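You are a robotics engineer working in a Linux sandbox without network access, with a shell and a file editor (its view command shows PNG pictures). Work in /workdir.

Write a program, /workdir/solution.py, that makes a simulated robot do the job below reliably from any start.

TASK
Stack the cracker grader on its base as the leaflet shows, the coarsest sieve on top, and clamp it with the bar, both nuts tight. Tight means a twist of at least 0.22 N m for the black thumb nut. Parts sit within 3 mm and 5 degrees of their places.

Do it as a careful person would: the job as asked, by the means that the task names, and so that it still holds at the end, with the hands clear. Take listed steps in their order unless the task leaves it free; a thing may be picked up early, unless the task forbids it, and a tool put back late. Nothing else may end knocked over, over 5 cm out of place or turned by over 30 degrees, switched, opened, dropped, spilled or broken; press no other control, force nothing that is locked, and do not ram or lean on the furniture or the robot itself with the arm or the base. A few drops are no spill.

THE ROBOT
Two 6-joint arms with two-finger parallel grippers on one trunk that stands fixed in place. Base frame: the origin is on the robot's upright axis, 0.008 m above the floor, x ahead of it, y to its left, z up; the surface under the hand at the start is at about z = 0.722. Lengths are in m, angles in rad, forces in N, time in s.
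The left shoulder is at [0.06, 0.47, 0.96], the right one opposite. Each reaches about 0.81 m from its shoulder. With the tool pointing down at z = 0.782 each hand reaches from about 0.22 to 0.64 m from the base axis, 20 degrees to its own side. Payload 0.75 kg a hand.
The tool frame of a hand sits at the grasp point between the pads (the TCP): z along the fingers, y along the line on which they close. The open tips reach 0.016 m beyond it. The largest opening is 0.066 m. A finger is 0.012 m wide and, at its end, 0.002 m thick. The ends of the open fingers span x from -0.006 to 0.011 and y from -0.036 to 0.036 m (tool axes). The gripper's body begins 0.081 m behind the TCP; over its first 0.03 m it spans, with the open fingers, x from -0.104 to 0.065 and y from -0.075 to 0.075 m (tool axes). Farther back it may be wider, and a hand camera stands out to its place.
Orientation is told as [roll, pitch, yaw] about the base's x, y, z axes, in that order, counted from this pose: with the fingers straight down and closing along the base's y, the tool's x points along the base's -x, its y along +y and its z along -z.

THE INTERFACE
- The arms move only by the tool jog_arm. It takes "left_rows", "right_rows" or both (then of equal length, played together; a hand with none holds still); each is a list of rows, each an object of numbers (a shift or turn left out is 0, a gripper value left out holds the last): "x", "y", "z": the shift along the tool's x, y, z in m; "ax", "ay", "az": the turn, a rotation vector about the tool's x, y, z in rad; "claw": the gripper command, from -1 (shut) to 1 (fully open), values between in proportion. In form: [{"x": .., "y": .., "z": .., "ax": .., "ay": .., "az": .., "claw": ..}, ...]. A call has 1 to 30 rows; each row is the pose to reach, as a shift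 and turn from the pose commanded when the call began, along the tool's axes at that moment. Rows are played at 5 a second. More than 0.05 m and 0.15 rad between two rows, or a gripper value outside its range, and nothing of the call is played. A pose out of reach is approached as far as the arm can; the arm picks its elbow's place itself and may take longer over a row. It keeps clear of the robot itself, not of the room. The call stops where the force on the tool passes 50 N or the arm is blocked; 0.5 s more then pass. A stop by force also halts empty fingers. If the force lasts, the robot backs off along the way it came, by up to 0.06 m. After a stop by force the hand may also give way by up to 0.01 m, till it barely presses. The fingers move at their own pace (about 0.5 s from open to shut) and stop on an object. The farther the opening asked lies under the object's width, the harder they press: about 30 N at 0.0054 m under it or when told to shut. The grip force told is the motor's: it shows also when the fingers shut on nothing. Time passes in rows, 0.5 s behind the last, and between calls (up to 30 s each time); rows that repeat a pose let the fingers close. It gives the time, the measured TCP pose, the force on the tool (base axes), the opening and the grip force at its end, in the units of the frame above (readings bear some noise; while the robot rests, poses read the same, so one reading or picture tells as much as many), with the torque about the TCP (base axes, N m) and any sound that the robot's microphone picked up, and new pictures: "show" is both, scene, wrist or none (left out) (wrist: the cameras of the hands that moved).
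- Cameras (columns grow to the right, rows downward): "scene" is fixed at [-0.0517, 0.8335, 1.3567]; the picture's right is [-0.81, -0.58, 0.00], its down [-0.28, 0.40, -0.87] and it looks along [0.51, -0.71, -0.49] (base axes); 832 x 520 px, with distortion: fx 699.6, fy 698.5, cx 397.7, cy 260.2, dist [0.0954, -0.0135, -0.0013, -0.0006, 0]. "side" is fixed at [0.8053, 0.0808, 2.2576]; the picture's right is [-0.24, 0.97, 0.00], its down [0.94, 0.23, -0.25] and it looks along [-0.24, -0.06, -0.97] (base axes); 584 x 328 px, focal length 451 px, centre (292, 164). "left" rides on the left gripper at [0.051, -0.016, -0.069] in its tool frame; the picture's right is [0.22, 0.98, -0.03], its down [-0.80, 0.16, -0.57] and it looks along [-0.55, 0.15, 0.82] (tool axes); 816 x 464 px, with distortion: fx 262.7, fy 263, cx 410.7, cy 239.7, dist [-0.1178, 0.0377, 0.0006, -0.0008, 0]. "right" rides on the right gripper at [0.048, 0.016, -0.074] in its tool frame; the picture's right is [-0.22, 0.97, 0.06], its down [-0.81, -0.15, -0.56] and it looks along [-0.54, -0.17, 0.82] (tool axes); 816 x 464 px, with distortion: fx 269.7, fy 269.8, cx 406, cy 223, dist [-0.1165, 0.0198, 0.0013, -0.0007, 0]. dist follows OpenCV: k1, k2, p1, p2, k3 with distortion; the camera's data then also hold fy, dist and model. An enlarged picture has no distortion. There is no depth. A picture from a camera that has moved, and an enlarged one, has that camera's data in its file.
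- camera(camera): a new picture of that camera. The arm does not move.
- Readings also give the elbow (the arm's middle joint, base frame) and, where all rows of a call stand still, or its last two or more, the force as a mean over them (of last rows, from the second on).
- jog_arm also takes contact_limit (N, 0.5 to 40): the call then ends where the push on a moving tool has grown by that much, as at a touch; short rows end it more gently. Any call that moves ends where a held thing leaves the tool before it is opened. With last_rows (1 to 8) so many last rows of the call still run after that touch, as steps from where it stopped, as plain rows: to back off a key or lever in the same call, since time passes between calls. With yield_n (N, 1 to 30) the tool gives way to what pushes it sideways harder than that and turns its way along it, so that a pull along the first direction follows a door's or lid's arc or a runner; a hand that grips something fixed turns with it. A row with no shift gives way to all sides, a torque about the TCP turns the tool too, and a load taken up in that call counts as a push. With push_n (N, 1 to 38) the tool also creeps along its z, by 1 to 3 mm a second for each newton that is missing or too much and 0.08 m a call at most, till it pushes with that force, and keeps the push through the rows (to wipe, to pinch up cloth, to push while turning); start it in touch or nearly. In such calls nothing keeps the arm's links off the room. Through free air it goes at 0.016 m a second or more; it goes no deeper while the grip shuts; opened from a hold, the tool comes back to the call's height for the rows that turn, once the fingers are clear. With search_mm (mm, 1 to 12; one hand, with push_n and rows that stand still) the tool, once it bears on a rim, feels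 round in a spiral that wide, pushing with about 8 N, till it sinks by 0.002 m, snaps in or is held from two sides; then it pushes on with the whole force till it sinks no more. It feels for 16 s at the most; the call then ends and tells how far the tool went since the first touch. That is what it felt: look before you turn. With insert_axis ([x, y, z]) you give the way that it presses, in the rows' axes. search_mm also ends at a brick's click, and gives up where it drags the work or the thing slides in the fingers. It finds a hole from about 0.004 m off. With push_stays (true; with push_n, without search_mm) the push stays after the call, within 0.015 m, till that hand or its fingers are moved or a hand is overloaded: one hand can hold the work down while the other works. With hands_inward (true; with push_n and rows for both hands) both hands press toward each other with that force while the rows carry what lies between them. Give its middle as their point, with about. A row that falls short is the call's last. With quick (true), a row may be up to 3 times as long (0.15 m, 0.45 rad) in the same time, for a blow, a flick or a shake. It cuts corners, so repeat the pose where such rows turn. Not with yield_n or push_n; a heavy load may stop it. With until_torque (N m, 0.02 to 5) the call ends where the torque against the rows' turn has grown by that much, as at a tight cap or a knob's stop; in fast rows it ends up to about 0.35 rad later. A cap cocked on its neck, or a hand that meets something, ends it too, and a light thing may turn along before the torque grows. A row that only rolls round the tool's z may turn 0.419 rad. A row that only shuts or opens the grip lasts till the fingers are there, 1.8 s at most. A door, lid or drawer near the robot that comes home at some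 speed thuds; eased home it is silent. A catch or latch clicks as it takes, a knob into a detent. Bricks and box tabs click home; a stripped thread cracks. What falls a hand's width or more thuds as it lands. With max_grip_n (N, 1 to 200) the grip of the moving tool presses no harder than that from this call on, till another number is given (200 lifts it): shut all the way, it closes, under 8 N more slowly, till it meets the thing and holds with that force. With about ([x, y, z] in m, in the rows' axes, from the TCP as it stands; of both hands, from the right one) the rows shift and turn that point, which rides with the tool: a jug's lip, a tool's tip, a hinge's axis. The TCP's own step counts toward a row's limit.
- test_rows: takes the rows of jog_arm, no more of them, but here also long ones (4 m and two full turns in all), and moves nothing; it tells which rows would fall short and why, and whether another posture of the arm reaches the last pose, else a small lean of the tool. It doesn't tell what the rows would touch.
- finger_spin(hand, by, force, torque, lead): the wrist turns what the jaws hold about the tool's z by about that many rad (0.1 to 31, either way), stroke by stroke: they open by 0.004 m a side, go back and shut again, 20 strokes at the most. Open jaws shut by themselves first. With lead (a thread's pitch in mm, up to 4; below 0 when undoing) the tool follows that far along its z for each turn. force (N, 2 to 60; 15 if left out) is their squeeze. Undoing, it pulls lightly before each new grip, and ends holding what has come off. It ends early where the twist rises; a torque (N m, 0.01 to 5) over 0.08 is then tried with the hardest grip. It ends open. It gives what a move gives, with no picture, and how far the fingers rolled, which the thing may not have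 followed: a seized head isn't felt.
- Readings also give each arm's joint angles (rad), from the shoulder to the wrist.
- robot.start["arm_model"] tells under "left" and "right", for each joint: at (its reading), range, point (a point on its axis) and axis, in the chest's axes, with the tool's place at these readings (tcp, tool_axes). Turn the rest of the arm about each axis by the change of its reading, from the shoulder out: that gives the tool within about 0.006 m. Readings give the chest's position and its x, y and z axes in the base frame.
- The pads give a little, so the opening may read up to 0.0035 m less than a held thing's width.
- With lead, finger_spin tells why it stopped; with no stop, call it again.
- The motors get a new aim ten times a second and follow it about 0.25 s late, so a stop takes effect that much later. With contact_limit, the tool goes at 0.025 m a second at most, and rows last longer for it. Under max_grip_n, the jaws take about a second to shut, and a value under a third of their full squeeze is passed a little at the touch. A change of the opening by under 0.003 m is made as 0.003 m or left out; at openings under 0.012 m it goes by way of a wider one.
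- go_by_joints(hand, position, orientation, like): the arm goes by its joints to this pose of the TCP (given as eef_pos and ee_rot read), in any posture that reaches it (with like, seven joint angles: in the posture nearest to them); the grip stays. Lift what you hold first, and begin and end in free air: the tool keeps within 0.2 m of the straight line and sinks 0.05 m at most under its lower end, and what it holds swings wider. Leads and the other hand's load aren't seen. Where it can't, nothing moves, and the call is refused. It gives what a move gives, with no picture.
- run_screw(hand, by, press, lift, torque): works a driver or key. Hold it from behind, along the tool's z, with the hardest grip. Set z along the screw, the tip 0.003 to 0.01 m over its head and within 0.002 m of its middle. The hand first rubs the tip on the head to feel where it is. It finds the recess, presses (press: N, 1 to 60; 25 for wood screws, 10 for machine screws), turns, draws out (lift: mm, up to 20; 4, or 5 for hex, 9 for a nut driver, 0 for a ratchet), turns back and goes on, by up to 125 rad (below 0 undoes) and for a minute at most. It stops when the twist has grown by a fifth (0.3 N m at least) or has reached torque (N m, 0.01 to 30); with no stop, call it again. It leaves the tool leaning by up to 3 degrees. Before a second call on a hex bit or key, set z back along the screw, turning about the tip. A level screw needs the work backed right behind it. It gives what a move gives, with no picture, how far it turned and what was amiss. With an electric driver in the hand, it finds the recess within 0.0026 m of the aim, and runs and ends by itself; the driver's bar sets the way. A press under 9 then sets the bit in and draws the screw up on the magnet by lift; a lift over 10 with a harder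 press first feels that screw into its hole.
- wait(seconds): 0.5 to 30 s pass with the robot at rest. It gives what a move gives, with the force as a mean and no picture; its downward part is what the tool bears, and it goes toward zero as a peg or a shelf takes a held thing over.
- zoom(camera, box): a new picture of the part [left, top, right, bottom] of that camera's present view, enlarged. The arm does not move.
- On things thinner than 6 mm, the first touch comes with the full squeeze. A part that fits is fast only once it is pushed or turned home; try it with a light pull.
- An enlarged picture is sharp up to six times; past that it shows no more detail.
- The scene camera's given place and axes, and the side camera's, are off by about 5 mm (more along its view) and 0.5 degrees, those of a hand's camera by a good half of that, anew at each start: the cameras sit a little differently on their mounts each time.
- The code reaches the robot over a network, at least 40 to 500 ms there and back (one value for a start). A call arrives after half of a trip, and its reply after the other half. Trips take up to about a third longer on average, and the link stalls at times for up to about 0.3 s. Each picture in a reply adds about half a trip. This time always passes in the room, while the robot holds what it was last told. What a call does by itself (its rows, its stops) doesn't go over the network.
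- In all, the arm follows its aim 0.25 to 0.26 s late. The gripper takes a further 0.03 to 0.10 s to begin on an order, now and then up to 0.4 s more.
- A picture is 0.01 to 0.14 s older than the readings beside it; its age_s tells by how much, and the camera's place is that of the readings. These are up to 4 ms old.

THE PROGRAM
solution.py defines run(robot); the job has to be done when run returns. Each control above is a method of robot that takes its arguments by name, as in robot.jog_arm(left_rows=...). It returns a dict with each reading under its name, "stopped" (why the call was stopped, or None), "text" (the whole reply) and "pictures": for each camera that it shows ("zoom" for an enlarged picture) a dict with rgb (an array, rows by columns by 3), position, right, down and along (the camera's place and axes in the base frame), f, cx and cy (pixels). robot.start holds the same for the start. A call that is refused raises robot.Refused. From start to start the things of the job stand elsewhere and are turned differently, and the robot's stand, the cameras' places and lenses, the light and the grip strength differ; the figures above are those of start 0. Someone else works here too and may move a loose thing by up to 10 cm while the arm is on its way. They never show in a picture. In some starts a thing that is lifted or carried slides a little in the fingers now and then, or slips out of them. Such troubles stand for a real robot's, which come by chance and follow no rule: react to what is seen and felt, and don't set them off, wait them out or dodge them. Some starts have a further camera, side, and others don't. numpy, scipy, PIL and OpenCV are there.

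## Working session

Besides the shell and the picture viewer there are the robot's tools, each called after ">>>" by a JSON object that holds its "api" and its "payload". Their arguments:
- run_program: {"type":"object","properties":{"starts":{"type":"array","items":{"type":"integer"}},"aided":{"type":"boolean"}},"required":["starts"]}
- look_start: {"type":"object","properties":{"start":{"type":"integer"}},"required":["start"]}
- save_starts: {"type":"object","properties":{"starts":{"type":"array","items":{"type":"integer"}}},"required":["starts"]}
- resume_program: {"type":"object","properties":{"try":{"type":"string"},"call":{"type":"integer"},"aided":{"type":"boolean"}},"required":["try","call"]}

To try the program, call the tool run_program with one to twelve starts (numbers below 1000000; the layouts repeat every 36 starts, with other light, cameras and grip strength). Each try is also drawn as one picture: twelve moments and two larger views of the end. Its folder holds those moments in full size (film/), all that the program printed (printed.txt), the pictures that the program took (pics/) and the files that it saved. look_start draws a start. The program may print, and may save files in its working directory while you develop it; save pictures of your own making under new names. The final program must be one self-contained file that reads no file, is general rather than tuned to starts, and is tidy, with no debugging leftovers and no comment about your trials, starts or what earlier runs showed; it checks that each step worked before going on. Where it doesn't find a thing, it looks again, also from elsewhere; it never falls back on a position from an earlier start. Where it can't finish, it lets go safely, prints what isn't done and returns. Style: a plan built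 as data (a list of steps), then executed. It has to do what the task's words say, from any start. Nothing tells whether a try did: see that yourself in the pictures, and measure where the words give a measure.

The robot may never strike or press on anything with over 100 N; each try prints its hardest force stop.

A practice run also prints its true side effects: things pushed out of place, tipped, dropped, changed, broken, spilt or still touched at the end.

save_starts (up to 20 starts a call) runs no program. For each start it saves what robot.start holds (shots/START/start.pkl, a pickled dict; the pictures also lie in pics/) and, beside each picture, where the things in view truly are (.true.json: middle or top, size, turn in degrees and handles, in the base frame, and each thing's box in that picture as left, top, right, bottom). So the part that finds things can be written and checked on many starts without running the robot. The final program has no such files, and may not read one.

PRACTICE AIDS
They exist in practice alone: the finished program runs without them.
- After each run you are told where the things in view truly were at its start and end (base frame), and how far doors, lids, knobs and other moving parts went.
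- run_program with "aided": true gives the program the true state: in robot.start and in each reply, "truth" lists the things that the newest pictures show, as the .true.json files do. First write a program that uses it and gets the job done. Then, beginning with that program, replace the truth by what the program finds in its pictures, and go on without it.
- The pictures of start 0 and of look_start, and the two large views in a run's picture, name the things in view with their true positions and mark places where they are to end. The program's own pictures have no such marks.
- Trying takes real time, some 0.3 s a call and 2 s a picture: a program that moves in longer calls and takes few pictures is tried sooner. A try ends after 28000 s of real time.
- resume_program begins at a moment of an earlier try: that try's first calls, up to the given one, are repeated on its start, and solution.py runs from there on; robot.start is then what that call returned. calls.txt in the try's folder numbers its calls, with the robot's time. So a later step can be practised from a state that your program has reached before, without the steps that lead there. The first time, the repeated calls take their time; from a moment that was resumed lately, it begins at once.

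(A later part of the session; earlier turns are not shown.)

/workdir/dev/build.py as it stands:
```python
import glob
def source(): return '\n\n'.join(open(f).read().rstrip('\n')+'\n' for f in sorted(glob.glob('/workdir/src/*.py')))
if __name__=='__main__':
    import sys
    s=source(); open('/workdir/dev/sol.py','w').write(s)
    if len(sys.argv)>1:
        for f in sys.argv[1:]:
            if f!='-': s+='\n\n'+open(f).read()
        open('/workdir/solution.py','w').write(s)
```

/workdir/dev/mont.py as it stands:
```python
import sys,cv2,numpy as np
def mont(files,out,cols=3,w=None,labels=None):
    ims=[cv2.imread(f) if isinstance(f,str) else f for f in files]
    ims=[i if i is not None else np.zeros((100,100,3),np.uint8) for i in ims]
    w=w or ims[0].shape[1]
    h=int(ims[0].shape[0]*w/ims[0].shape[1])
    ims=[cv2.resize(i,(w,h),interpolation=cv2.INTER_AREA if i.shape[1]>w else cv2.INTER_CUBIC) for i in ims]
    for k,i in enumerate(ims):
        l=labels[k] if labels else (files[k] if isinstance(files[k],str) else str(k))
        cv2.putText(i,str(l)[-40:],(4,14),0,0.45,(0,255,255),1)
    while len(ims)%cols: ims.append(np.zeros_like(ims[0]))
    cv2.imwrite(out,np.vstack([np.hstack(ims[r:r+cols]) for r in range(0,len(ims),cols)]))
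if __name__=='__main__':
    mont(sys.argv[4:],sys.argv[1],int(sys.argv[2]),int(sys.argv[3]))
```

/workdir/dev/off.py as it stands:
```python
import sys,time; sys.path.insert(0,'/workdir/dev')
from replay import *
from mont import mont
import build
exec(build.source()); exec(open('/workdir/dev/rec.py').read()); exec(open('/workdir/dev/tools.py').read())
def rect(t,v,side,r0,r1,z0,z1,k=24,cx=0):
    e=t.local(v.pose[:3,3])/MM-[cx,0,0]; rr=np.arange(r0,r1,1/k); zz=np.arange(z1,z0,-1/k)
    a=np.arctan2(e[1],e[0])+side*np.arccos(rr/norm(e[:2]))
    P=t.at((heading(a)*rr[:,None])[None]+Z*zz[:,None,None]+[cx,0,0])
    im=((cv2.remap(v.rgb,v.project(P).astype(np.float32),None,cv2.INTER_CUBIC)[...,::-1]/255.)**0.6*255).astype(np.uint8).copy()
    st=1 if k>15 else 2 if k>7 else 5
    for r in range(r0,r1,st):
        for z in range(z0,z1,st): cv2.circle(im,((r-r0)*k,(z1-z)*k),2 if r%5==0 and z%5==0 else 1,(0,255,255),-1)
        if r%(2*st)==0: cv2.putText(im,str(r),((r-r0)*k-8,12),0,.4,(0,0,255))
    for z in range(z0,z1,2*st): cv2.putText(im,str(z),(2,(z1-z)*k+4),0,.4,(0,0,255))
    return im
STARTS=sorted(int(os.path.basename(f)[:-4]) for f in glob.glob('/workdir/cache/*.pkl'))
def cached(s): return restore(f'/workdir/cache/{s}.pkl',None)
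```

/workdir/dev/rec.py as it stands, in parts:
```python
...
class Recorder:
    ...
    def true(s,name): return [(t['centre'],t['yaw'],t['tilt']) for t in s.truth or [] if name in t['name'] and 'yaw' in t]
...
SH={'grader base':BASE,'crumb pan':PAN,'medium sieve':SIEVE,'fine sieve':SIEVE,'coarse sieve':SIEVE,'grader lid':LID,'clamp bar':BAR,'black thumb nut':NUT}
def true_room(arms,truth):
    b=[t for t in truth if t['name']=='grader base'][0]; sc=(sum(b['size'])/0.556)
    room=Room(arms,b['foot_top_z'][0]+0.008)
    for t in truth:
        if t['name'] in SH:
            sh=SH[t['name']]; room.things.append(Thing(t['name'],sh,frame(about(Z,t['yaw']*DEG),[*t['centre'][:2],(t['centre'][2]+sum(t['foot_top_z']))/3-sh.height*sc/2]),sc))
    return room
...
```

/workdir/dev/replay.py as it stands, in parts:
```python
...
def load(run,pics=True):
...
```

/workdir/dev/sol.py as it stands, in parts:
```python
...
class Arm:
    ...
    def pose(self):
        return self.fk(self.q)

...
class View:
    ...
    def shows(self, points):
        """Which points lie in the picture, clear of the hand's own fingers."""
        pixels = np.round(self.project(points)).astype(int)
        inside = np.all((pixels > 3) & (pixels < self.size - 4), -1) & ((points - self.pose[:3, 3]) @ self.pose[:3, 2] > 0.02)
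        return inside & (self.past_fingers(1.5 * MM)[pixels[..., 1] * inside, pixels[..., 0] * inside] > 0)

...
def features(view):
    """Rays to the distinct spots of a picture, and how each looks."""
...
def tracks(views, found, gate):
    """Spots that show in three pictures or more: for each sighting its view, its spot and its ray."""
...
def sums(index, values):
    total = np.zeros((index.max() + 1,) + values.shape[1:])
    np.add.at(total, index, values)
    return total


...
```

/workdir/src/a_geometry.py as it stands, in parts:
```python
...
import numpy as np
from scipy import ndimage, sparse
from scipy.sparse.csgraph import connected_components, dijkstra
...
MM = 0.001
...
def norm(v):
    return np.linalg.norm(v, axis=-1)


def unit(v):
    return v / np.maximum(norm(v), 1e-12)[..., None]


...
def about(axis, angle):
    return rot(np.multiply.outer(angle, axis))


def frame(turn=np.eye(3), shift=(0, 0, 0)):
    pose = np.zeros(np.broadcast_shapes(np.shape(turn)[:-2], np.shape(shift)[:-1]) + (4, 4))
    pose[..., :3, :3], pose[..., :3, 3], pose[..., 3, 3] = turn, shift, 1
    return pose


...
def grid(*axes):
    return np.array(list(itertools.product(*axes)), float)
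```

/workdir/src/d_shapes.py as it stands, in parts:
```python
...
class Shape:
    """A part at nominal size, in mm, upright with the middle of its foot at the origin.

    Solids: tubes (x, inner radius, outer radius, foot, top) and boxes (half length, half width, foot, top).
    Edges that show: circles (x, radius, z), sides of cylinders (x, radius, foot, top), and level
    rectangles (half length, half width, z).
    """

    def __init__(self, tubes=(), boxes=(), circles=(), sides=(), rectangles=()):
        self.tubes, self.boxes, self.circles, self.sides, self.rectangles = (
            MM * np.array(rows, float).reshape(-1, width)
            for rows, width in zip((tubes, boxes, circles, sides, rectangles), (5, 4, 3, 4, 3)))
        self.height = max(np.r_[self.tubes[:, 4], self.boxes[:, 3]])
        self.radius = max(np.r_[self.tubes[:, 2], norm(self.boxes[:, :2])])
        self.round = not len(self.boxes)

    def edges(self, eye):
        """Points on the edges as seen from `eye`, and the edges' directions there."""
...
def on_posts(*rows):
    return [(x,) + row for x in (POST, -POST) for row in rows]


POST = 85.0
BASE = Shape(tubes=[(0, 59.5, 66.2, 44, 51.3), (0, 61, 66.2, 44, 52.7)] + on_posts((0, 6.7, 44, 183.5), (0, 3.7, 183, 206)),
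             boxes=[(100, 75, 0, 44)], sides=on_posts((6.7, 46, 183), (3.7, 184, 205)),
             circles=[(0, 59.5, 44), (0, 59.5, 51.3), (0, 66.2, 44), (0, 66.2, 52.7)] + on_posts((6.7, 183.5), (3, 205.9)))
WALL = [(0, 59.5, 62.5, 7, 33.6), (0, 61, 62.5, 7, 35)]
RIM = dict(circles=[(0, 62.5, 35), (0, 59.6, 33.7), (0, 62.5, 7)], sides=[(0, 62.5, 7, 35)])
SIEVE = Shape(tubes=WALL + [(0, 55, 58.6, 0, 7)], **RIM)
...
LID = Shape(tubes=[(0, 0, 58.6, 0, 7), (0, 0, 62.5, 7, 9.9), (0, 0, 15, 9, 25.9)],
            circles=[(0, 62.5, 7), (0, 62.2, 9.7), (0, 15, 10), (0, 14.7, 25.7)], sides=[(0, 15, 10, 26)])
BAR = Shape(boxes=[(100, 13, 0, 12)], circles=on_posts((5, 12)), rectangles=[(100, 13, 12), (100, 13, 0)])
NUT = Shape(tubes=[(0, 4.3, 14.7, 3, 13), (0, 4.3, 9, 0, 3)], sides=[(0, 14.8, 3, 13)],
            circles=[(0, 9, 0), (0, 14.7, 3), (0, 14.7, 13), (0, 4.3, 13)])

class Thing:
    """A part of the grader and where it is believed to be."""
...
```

View /tmp/m.png

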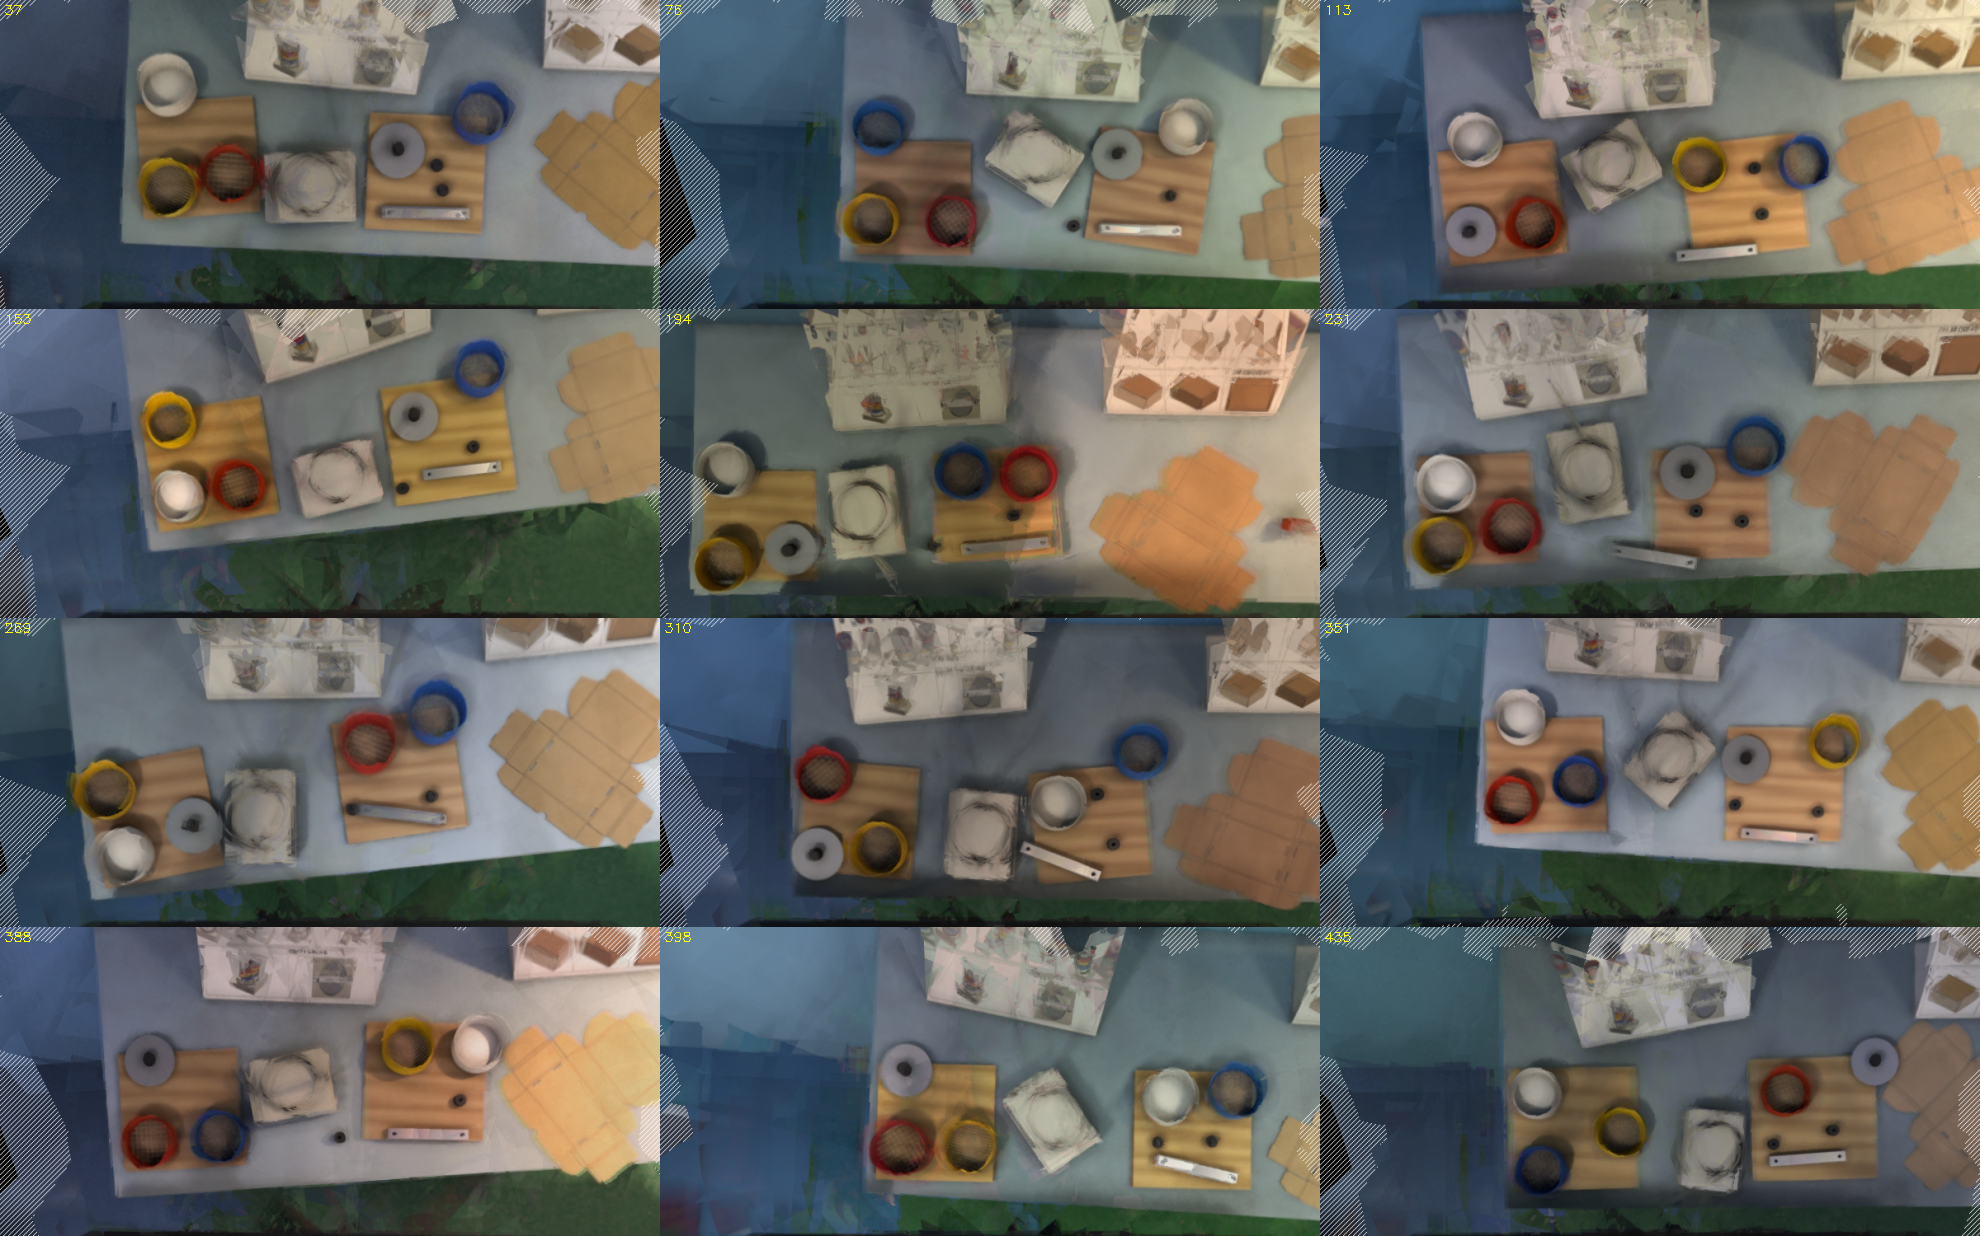

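```bash
cd /workdir/dev && cat > t12.py <<'E'
from off import *
for s in (194,269):
    room,views,spots,truth=cached(s)
    for t in truth:
        if t['name'] in SH or 'board' in t['name']: print(s,t['name'],t['centre'],t['yaw'],t['tilt'],t['foot_top_z'])
room,views,spots,truth=cached(194)
found=[features(v) for v in views]
for gate in (.25,.006):
  si,sp,rays=tracks(views,found,gate)
  L=sums(sp,si<11);Rr=sums(sp,si>=11); print(gate,'both',np.sum((L>0)&(Rr>0)),np.sum((L>1)&(Rr>1)),len(L))
E
python3 t12.py; cd ..;  python3 dev/mont.py /tmp/m.png 3 660 $(ls runs/019_start269/pics/*right.png | sed -n '4,5p;8p') $(ls runs/019_start194/pics/*right.png | sed -n '4,5p;8p')
python3 - <<'E'
import json,glob
import numpy as np
for s in range(36):
    T={}
    for f in glob.glob(f'/workdir/shots/{s}/pics/*.true.json'):
        j=json.load(open(f)); j=j if isinstance(j,list) else j.get('things')
        for t in j: T[(t['name'],tuple(t.get('centre',())))]=t
    nuts=[t for t in T.values() if 'nut' in t['name']]; bar=[t for t in T.values() if t['name']=='clamp bar']
    out=[]
    for n in nuts:
        for b in bar:
            d=np.array(n['centre'])-b['centre']; a=np.radians(b['yaw']); l=np.array([d[0]*np.cos(a)+d[1]*np.sin(a),-d[0]*np.sin(a)+d[1]*np.cos(a),d[2]])*1000
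            if abs(l[0])<130 and abs(l[1])<50 or n['tilt']>1: out.append((l.round(),n['tilt'],b['tilt']))
    if out: print(s,out)
E
```

```text
194 grader parts board [0.38, 0.614, 0.725] -90.0 0 [0.721, 0.729]
194 grader parts board [0.432, 0.039, 0.725] -85.0 0 [0.721, 0.729]
194 grader base [0.412, 0.351, 0.826] -173.0 0 [0.721, 0.931]
194 grader lid [0.321, 0.536, 0.742] 83.0 0 [0.729, 0.755]
194 crumb pan [0.514, 0.688, 0.746] -19.0 0 [0.729, 0.764]
194 black thumb nut [0.327, 0.19, 0.728] 58.0 0 [0.721, 0.734]
194 black thumb nut [0.405, -0.009, 0.735] 98.0 0 [0.729, 0.742]
194 fine sieve [0.506, 0.114, 0.746] 6.0 0 [0.729, 0.764]
194 clamp bar [0.329, 0.012, 0.735] 96.0 0 [0.729, 0.741]
194 coarse sieve [0.501, -0.043, 0.746] 118.0 0 [0.729, 0.764]
194 medium sieve [0.289, 0.694, 0.746] 154.0 0 [0.729, 0.764]
269 grader parts board [0.515, -0.118, 0.741] -82.0 0 [0.737, 0.744]
269 grader parts board [0.414, 0.477, 0.741] -78.0 0 [0.737, 0.744]
269 grader base [0.414, 0.209, 0.845] 0.0 0 [0.737, 0.953]
269 grader lid [0.394, 0.375, 0.758] -119.0 0 [0.744, 0.772]
269 crumb pan [0.326, 0.536, 0.763] -67.0 0 [0.744, 0.781]
269 black thumb nut [0.432, -0.005, 0.751] 10.0 0 [0.744, 0.758]
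269 black thumb nut [0.463, -0.195, 0.751] 101.0 0 [0.744, 0.758]
269 fine sieve [0.648, -0.203, 0.763] -141.0 0 [0.744, 0.781]
269 clamp bar [0.419, -0.125, 0.751] 83.0 0 [0.744, 0.757]
269 coarse sieve [0.578, -0.044, 0.763] 159.0 0 [0.744, 0.781]
269 medium sieve [0.475, 0.582, 0.763] 131.0 0 [0.744, 0.781]
0.25 both 223 89 449
0.006 both 316 98 666
2 [(array([ 99., -41.,   0.]), 0, 0)]
3 [(array([ 79., -42.,   1.]), 0, 0)]
10 [(array([67., 43.,  1.]), 0, 0)]
12 [(array([-12., -49.,   1.]), 0, 0)]
17 [(array([121.,   2.,   0.]), 0, 0)]
18 [(array([124., -47.,   0.]), 0, 0)]
19 [(array([61., 41.,  0.]), 0, 0)]
24 [(array([128.,  45.,   1.]), 0, 0), (array([-66., -41.,   1.]), 0, 0)]
29 [(array([113., -39.,   0.]), 0, 0), (array([-65., -48.,   0.]), 0, 0)]
35 [(array([-98., -44.,   0.]), 0, 0)]
```

View /tmp/m.png

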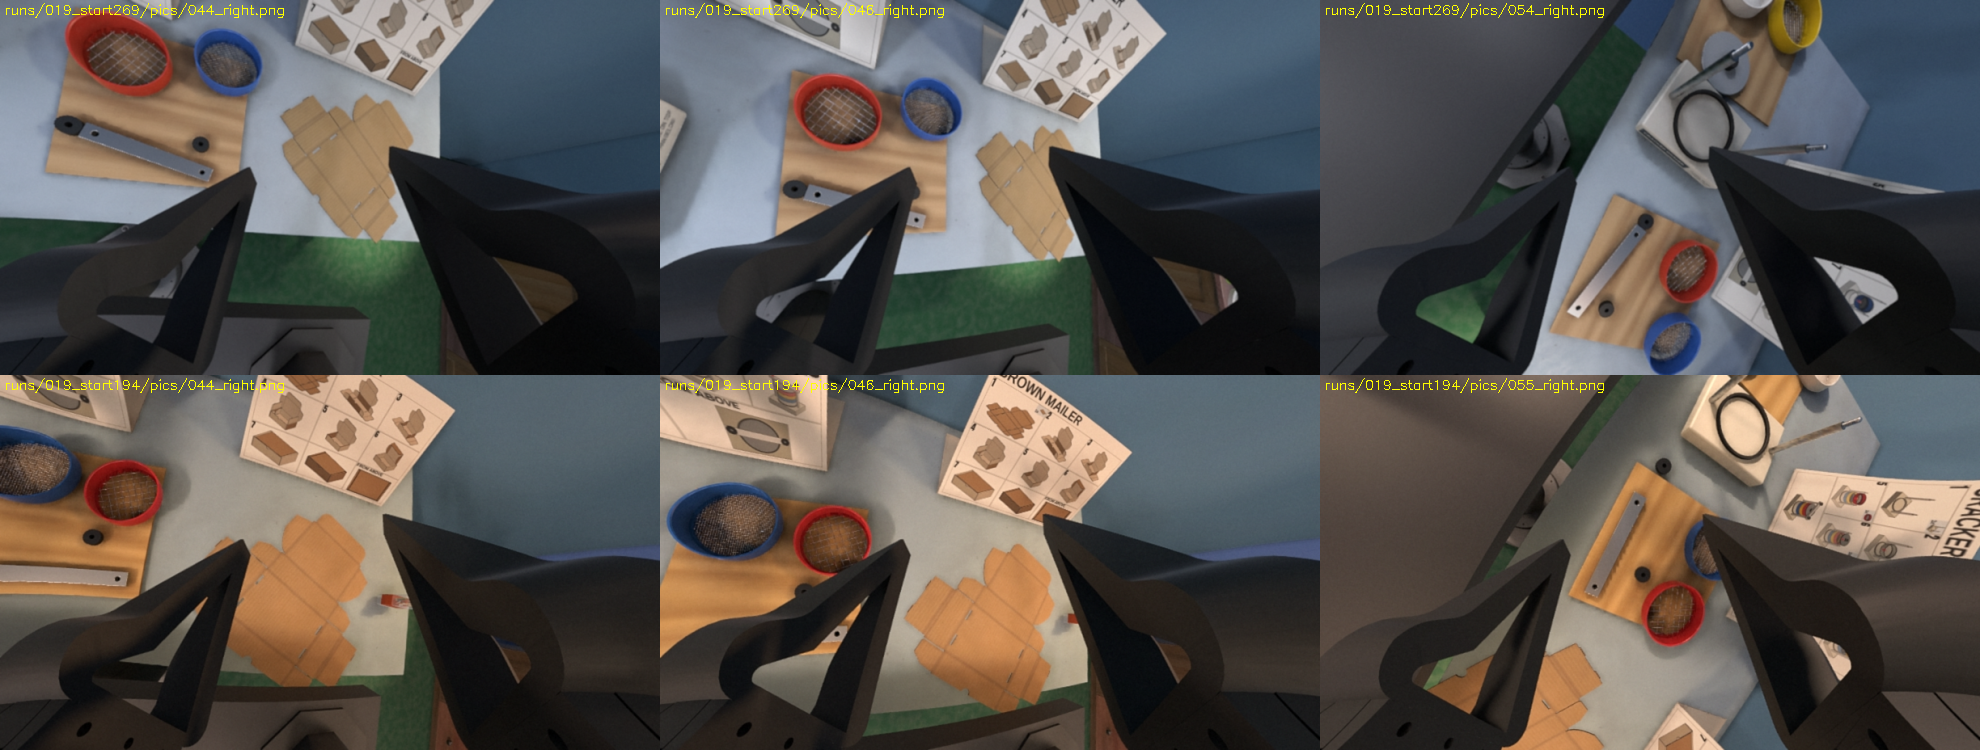

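```bash
cd /workdir && python3 - <<'E'
import json,glob
import numpy as np
for s in range(0,36,3):
    T={}
    for f in glob.glob(f'/workdir/shots/{s}/pics/*.true.json'):
        j=json.load(open(f)); j=j if isinstance(j,list) else j.get('things')
        for t in j: T[(t['name'],tuple(t.get('centre',())))]=t
    print(s,[(t['name'][-7:],t['size']) for t in T.values() if t['name'] in('grader parts board','grader base','grader leaflet')])
E
python3 - <<'E'
import re
p='/workdir/src/d_shapes.py'; s=open(p).read()
s=s.replace('''    rectangles (half length, half width, z).
    """

    def __init__(self, tubes=(), boxes=(), circles=(), sides=(), rectangles=()):
''','''    rectangles (half length, half width, z). It is looked for by its level edges at the height `face`.
    """

    def __init__(self, tubes=(), boxes=(), circles=(), sides=(), rectangles=(), face=0):
        self.face = face * MM
''')
s=s.replace('''BASE = Shape(tubes=[(0, 59.5, 66.2, 44, 51.3), (0, 61, 66.2, 44, 52.7)] + on_posts((0, 6.7, 44, 183.5), (0, 3.7, 183, 206)),
             boxes=[(100, 75, 0, 44)], sides=on_posts((6.7, 46, 183), (3.7, 184, 205)),
             circles=[(0, 59.5, 44), (0, 59.5, 51.3), (0, 66.2, 44), (0, 66.2, 52.7)] + on_posts((6.7, 183.5), (3, 205.9)))
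''','''RING_WALL = [(0, 59.5, 66.2, 44, 51.3), (0, 61, 66.2, 44, 52.7)]
RING_EDGES = [(0, 59.5, 44), (0, 59.5, 51.3), (0, 66.2, 44), (0, 66.2, 52.7)]
RING = Shape(tubes=RING_WALL, circles=RING_EDGES, face=50)
BASE = Shape(tubes=RING_WALL + on_posts((0, 6.7, 44, 183.5), (0, 3.7, 183, 206)), boxes=[(100, 75, 0, 44)],
             circles=RING_EDGES + on_posts((6.7, 183.5), (3, 205.9)), sides=on_posts((6.7, 46, 183), (3.7, 184, 205)))
BOARD = Shape(boxes=[(145, 145, 0, 8)], rectangles=[(145, 145, 8), (145, 145, 0)], face=8)
''')
s=s.replace("sides=[(0, 62.5, 7, 35)])","sides=[(0, 62.5, 7, 35)], face=35)").replace("sides=[(0, 15, 10, 26)])","sides=[(0, 15, 10, 26)], face=9)").replace("(100, 13, 0)])","(100, 13, 0)], face=12)").replace("(0, 4.3, 13)])","(0, 4.3, 13)], face=12)")
open(p,'w').write(s)
E
cat > src/h_find.py <<'E'
# ---------------------------------------------------------------- finding things

CELL = 2 * MM


def chart(views, cells):
    """The edges that the pictures show on a level grid of cells, each as its strength times e^(2i direction)."""
    total, count = np.zeros(cells.shape[:2], complex), np.full(cells.shape[:2], 0.5)
    for view in views:
        seen = view.shows(cells) & (unit(view.pose[:3, 3] - cells)[..., 2] > 0.45)
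        seen = ndimage.minimum_filter(seen, 5)
        if seen.any():
            colours = cv2.GaussianBlur(view.colours(cells), (0, 0), 1)
            by_x, by_y = np.gradient(colours, axis=(0, 1))
            edges = np.sum((by_y - 1j * by_x) ** 2, 2) / (0.3 + colours.mean(2) / 150)
            total += seen * edges / (abs(edges) + 4 * np.sqrt(abs(edges)) + 6)
            count += seen
    return total / count


def likely_poses(thing, views, middle, half, heights, scales):
    """Upright poses within `half` of `middle` at which the pictures show the thing's face, the likeliest first."""
    margin = int(thing.shape.radius * max(scales) / CELL) + 2
    x, y = (CELL * np.arange(-count, count + 1) for count in (np.array(half) / CELL).astype(int) + margin)
    cells = np.stack(np.broadcast_arrays(middle[0] + x[:, None], middle[1] + y, 0), -1)
    points, directions = thing.shape.edges(X)
    on_face = (abs(points[:, 2] - thing.shape.face) < 3 * MM) & (directions[:, 2] == 0)
    best = np.zeros((len(x) - 2 * margin, len(y) - 2 * margin, 4))
    for height in heights:
        edges = chart(views, cells + Z * (height + thing.shape.face * thing.scale))
        for scale, yaw in grid(scales, [0] if thing.shape.round else np.arange(0, np.pi, 2 * CELL / thing.radius)):
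            stencil = np.zeros((2 * margin + 1,) * 2, complex)
            at = np.round(points[on_face] @ about(Z, yaw).T * scale / CELL).astype(int) + margin
            np.add.at(stencil, (at[:, 0], at[:, 1]), (directions[on_face] @ [1, 1j, 0] * np.exp(1j * yaw)) ** 2)
            score = signal.correlate(edges, stencil, "valid", "fft").real / on_face.sum()
            better = score > best[..., 0]
            best[better] = np.stack(np.broadcast_arrays(score[better], height, scale, yaw), -1)
    peaks = np.argwhere((best[..., 0] == ndimage.maximum_filter(best[..., 0], 15)) & (best[..., 0] > 0.08))
    for i, j in sorted(peaks, key=lambda at: -best[at[0], at[1], 0]):
        score, height, scale, yaw = best[i, j]
        foot = height + thing.shape.face * (thing.scale - scale)
        yield frame(about(Z, yaw), cells[i + margin, j + margin] + Z * foot), scale, score
E
sed -i 's/^from scipy import ndimage, sparse/from scipy import ndimage, signal, sparse/' src/a_geometry.py
cat > dev/t13.py <<'E'
from off import *
def near(truth,p):
    t=min([t for t in truth if t['name'] in SH or 'board' in t['name']],key=lambda t:norm(np.array(t['centre'][:2])-p[:2]))
    d=norm(np.array(t['centre'][:2])-p[:2]); return (t['name'].replace('grader ','').replace('black thumb ','')[:7] if d<.025 else '-')
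for s in STARTS[int(sys.argv[1])::2]:
    room,views,spots,truth=cached(s); tr=true_room(room.arms,truth); t0=time.time()
    ring=Thing('ring',RING); C=list(likely_poses(ring,views,(0.48,0.1),(0.22,0.4),np.arange(.705,.76,.007),[.93,.965,1,1.035,1.07]))[:4]
    print(s,round(tr.table,3),round(tr.things[0].scale,3),'ring',[(near(truth,p[:3,3]),round(p[2,3],3).item(),sc.item(),round(v,2).item()) for p,sc,v in C],round(time.time()-t0))
    for nm,sh,k in(('sieve',SIEVE,7),('lid',LID,3),('nut',NUT,5),('bar',BAR,3),('board',BOARD,4)):
        t0=time.time(); sc=tr.things[0].scale; t=Thing(nm,sh,None,sc); C=list(likely_poses(t,views,(0.5,0.05),(0.32,0.75),[tr.table+.007 if sh is not BOARD else tr.table],[sc]))[:k]
        print('   ',nm,' '.join(f'{near(truth,p[:3,3])}:{v:.2f}' for p,sc,v in C),round(time.time()-t0))
E
cd dev; (python3 t13.py 0 > /tmp/o0 2>&1 & python3 t13.py 1 > /tmp/o1 2>&1; wait); cat /tmp/o0 /tmp/o1
```

```text
0 [('er base', [0.189, 0.142, 0.195]), ('s board', [0.29, 0.29, 0.008])]
3 [('er base', [0.185, 0.139, 0.191]), ('s board', [0.308, 0.308, 0.008]), ('s board', [0.308, 0.308, 0.008]), ('leaflet', [0.42, 0.193, 0.265])]
6 [('er base', [0.212, 0.159, 0.219]), ('s board', [0.281, 0.281, 0.008]), ('s board', [0.281, 0.281, 0.008]), ('leaflet', [0.42, 0.193, 0.265])]
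9 [('er base', [0.188, 0.141, 0.194]), ('s board', [0.294, 0.294, 0.008])]
12 [('er base', [0.214, 0.16, 0.221]), ('s board', [0.276, 0.276, 0.007])]
15 [('er base', [0.212, 0.159, 0.219]), ('s board', [0.275, 0.275, 0.008]), ('s board', [0.275, 0.275, 0.008]), ('leaflet', [0.42, 0.193, 0.265])]
18 [('er base', [0.193, 0.144, 0.199]), ('s board', [0.296, 0.296, 0.009]), ('s board', [0.296, 0.296, 0.009])]
21 [('er base', [0.2, 0.15, 0.207]), ('s board', [0.291, 0.291, 0.008]), ('leaflet', [0.42, 0.193, 0.265])]
24 [('er base', [0.199, 0.149, 0.206]), ('s board', [0.307, 0.307, 0.008]), ('s board', [0.307, 0.307, 0.008]), ('leaflet', [0.42, 0.193, 0.265])]
27 [('er base', [0.185, 0.139, 0.191]), ('s board', [0.282, 0.282, 0.008]), ('s board', [0.282, 0.282, 0.008])]
30 [('er base', [0.193, 0.145, 0.199]), ('s board', [0.283, 0.283, 0.008]), ('s board', [0.283, 0.283, 0.008])]
33 [('er base', [0.215, 0.161, 0.222]), ('s board', [0.302, 0.302, 0.008]), ('s board', [0.302, 0.302, 0.008])]
37 0.741 1.067 ring [('base', 0.73, 1.07, 0.77), ('medium ', 0.724, 1.035, 0.73), ('coarse ', 0.724, 1.035, 0.64), ('crumb p', 0.724, 1.035, 0.57)] 8
    sieve base:0.73 medium :0.71 fine si:0.68 coarse :0.60 crumb p:0.45 -:0.28 lid:0.28 2
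    lid lid:0.63 medium :0.50 fine si:0.47 2
    nut nut:0.56 nut:0.54 -:0.40 lid:0.38 -:0.34 2
    bar clamp b:0.60 -:0.34 -:0.34 4
    board -:0.33 -:0.30 -:0.30 -:0.29 8
113 0.74 0.968 ring [('base', 0.728, 0.965, 0.8), ('medium ', 0.722, 0.93, 0.77), ('coarse ', 0.722, 0.93, 0.71), ('crumb p', 0.722, 0.93, 0.62)] 6
    sieve base:0.77 medium :0.63 fine si:0.57 crumb p:0.52 coarse :0.48 -:0.30 -:0.29 2
    lid medium :0.54 base:0.52 fine si:0.52 2
    nut lid:0.35 nut:0.33 nut:0.32 -:0.29 -:0.22 2
    bar clamp b:0.44 -:0.31 -:0.30 4
    board parts b:0.39 parts b:0.38 -:0.31 -:0.30 8
194 0.729 1.018 ring [('base', 0.715, 0.93, 0.81), ('coarse ', 0.714, 0.965, 0.7), ('fine si', 0.714, 0.965, 0.68), ('-', 0.71, 1.035, 0.25)] 6
    sieve base:0.80 medium :0.61 coarse :0.58 crumb p:0.54 fine si:0.51 -:0.26 -:0.25 2
    lid base:0.54 coarse :0.50 fine si:0.46 2
    nut lid:0.29 nut:0.28 -:0.24 -:0.22 -:0.22 2
    bar clamp b:0.44 clamp b:0.44 -:0.28 4
    board parts b:0.37 -:0.36 parts b:0.36 -:0.29 8
269 0.745 1.047 ring [('base', 0.738, 1.035, 0.83), ('coarse ', 0.733, 1.0, 0.71), ('fine si', 0.733, 1.0, 0.7), ('lid', 0.703, 1.035, 0.56)] 6
    sieve base:0.80 coarse :0.75 fine si:0.74 medium :0.73 crumb p:0.62 lid:0.26 -:0.26 2
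    lid lid:0.60 medium :0.50 crumb p:0.50 2
    nut nut:0.49 nut:0.44 lid:0.35 -:0.34 -:0.33 2
    bar clamp b:0.57 -:0.46 -:0.31 4
    board parts b:0.41 parts b:0.37 -:0.36 -:0.33 8
351 0.731 0.926 ring [('base', 0.722, 0.93, 0.79), ('coarse ', 0.715, 0.93, 0.71), ('fine si', 0.715, 0.93, 0.7), ('crumb p', 0.722, 0.93, 0.63)] 6
    sieve medium :0.78 base:0.77 fine si:0.77 coarse :0.77 crumb p:0.72 -:0.34 lid:0.25 2
    lid lid:0.62 medium :0.54 coarse :0.53 2
    nut nut:0.63 nut:0.61 -:0.42 lid:0.41 -:0.40 2
    bar clamp b:0.64 -:0.29 -:0.29 4
    board parts b:0.31 -:0.30 parts b:0.28 -:0.28 8
398 0.746 1.009 ring [('base', 0.733, 1.0, 0.84), ('medium ', 0.735, 0.965, 0.69), ('coarse ', 0.735, 0.965, 0.67), ('lid', 0.705, 1.0, 0.57)] 6
    sieve base:0.80 fine si:0.68 crumb p:0.64 coarse :0.57 medium :0.56 -:0.27 -:0.21 2
    lid crumb p:0.56 lid:0.54 fine si:0.51 2
    nut nut:0.47 -:0.44 nut:0.36 lid:0.36 -:0.32 2
    bar clamp b:0.61 -:0.40 -:0.34 4
    board parts b:0.48 parts b:0.40 -:0.31 -:0.29 8
76 0.736 0.975 ring [('base', 0.735, 0.965, 0.79), ('medium ', 0.729, 0.93, 0.74), ('coarse ', 0.729, 0.93, 0.71), ('fine si', 0.722, 0.93, 0.58)] 8
    sieve medium :0.77 base:0.77 coarse :0.74 crumb p:0.62 fine si:0.59 -:0.28 lid:0.27 2
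    lid lid:0.69 crumb p:0.53 medium :0.50 2
    nut nut:0.59 -:0.53 -:0.50 lid:0.38 nut:0.33 2
    bar clamp b:0.76 clamp b:0.47 -:0.39 4
    board parts b:0.46 parts b:0.41 -:0.40 parts b:0.38 9
153 0.74 0.941 ring [('base', 0.729, 0.93, 0.78), ('medium ', 0.722, 0.93, 0.74), ('coarse ', 0.722, 0.93, 0.7), ('crumb p', 0.722, 0.93, 0.7)] 6
    sieve base:0.76 medium :0.69 coarse :0.61 fine si:0.59 crumb p:0.58 lid:0.31 -:0.17 2
    lid lid:0.56 crumb p:0.54 coarse :0.52 2
    nut nut:0.36 lid:0.34 nut:0.30 -:0.28 -:0.25 2
    bar clamp b:0.52 -:0.31 -:0.29 4
    board parts b:0.35 -:0.31 base:0.27 -:0.27 9
231 0.732 1.061 ring [('base', 0.722, 1.07, 0.8), ('coarse ', 0.719, 1.0, 0.68), ('fine si', 0.717, 1.035, 0.66), ('lid', 0.702, 1.07, 0.37)] 6
    sieve base:0.76 medium :0.70 crumb p:0.68 fine si:0.64 coarse :0.64 -:0.29 -:0.27 2
    lid crumb p:0.57 lid:0.50 base:0.49 2
    nut -:0.54 nut:0.42 nut:0.37 lid:0.32 -:0.29 2
    bar clamp b:0.55 -:0.29 -:0.25 4
    board parts b:0.30 -:0.30 -:0.25 base:0.24 8
310 0.733 1.014 ring [('base', 0.726, 1.0, 0.81), ('medium ', 0.721, 0.965, 0.73), ('coarse ', 0.721, 0.965, 0.71), ('crumb p', 0.721, 0.965, 0.66)] 6
    sieve base:0.79 coarse :0.73 medium :0.69 crumb p:0.58 fine si:0.55 -:0.31 -:0.25 2
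    lid lid:0.73 medium :0.53 crumb p:0.49 2
    nut nut:0.43 nut:0.41 -:0.32 lid:0.32 -:0.29 2
    bar clamp b:0.57 clamp b:0.27 -:0.25 4
    board parts b:0.38 -:0.31 -:0.31 -:0.28 8
388 0.736 0.982 ring [('base', 0.728, 0.965, 0.78), ('medium ', 0.721, 0.965, 0.71), ('fine si', 0.729, 0.93, 0.66), ('coarse ', 0.722, 0.93, 0.66)] 6
    sieve base:0.76 medium :0.70 fine si:0.69 coarse :0.68 crumb p:0.65 -:0.30 -:0.29 2
    lid lid:0.58 crumb p:0.53 coarse :0.49 2
    nut nut:0.50 lid:0.36 -:0.35 -:0.31 -:0.28 2
    bar clamp b:0.55 -:0.26 -:0.26 4
    board parts b:0.42 parts b:0.42 -:0.36 -:0.31 8
435 0.732 0.926 ring [('base', 0.722, 0.93, 0.81), ('crumb p', 0.715, 0.93, 0.67), ('medium ', 0.715, 0.93, 0.66), ('coarse ', 0.715, 0.93, 0.64)] 7
    sieve base:0.79 coarse :0.67 medium :0.63 crumb p:0.57 fine si:0.57 lid:0.31 -:0.30 2
    lid lid:0.66 crumb p:0.51 medium :0.48 2
    nut nut:0.55 nut:0.49 -:0.41 -:0.40 lid:0.39 2
    bar clamp b:0.62 -:0.28 -:0.28 4
    board -:0.37 parts b:0.35 parts b:0.34 -:0.30 8
```

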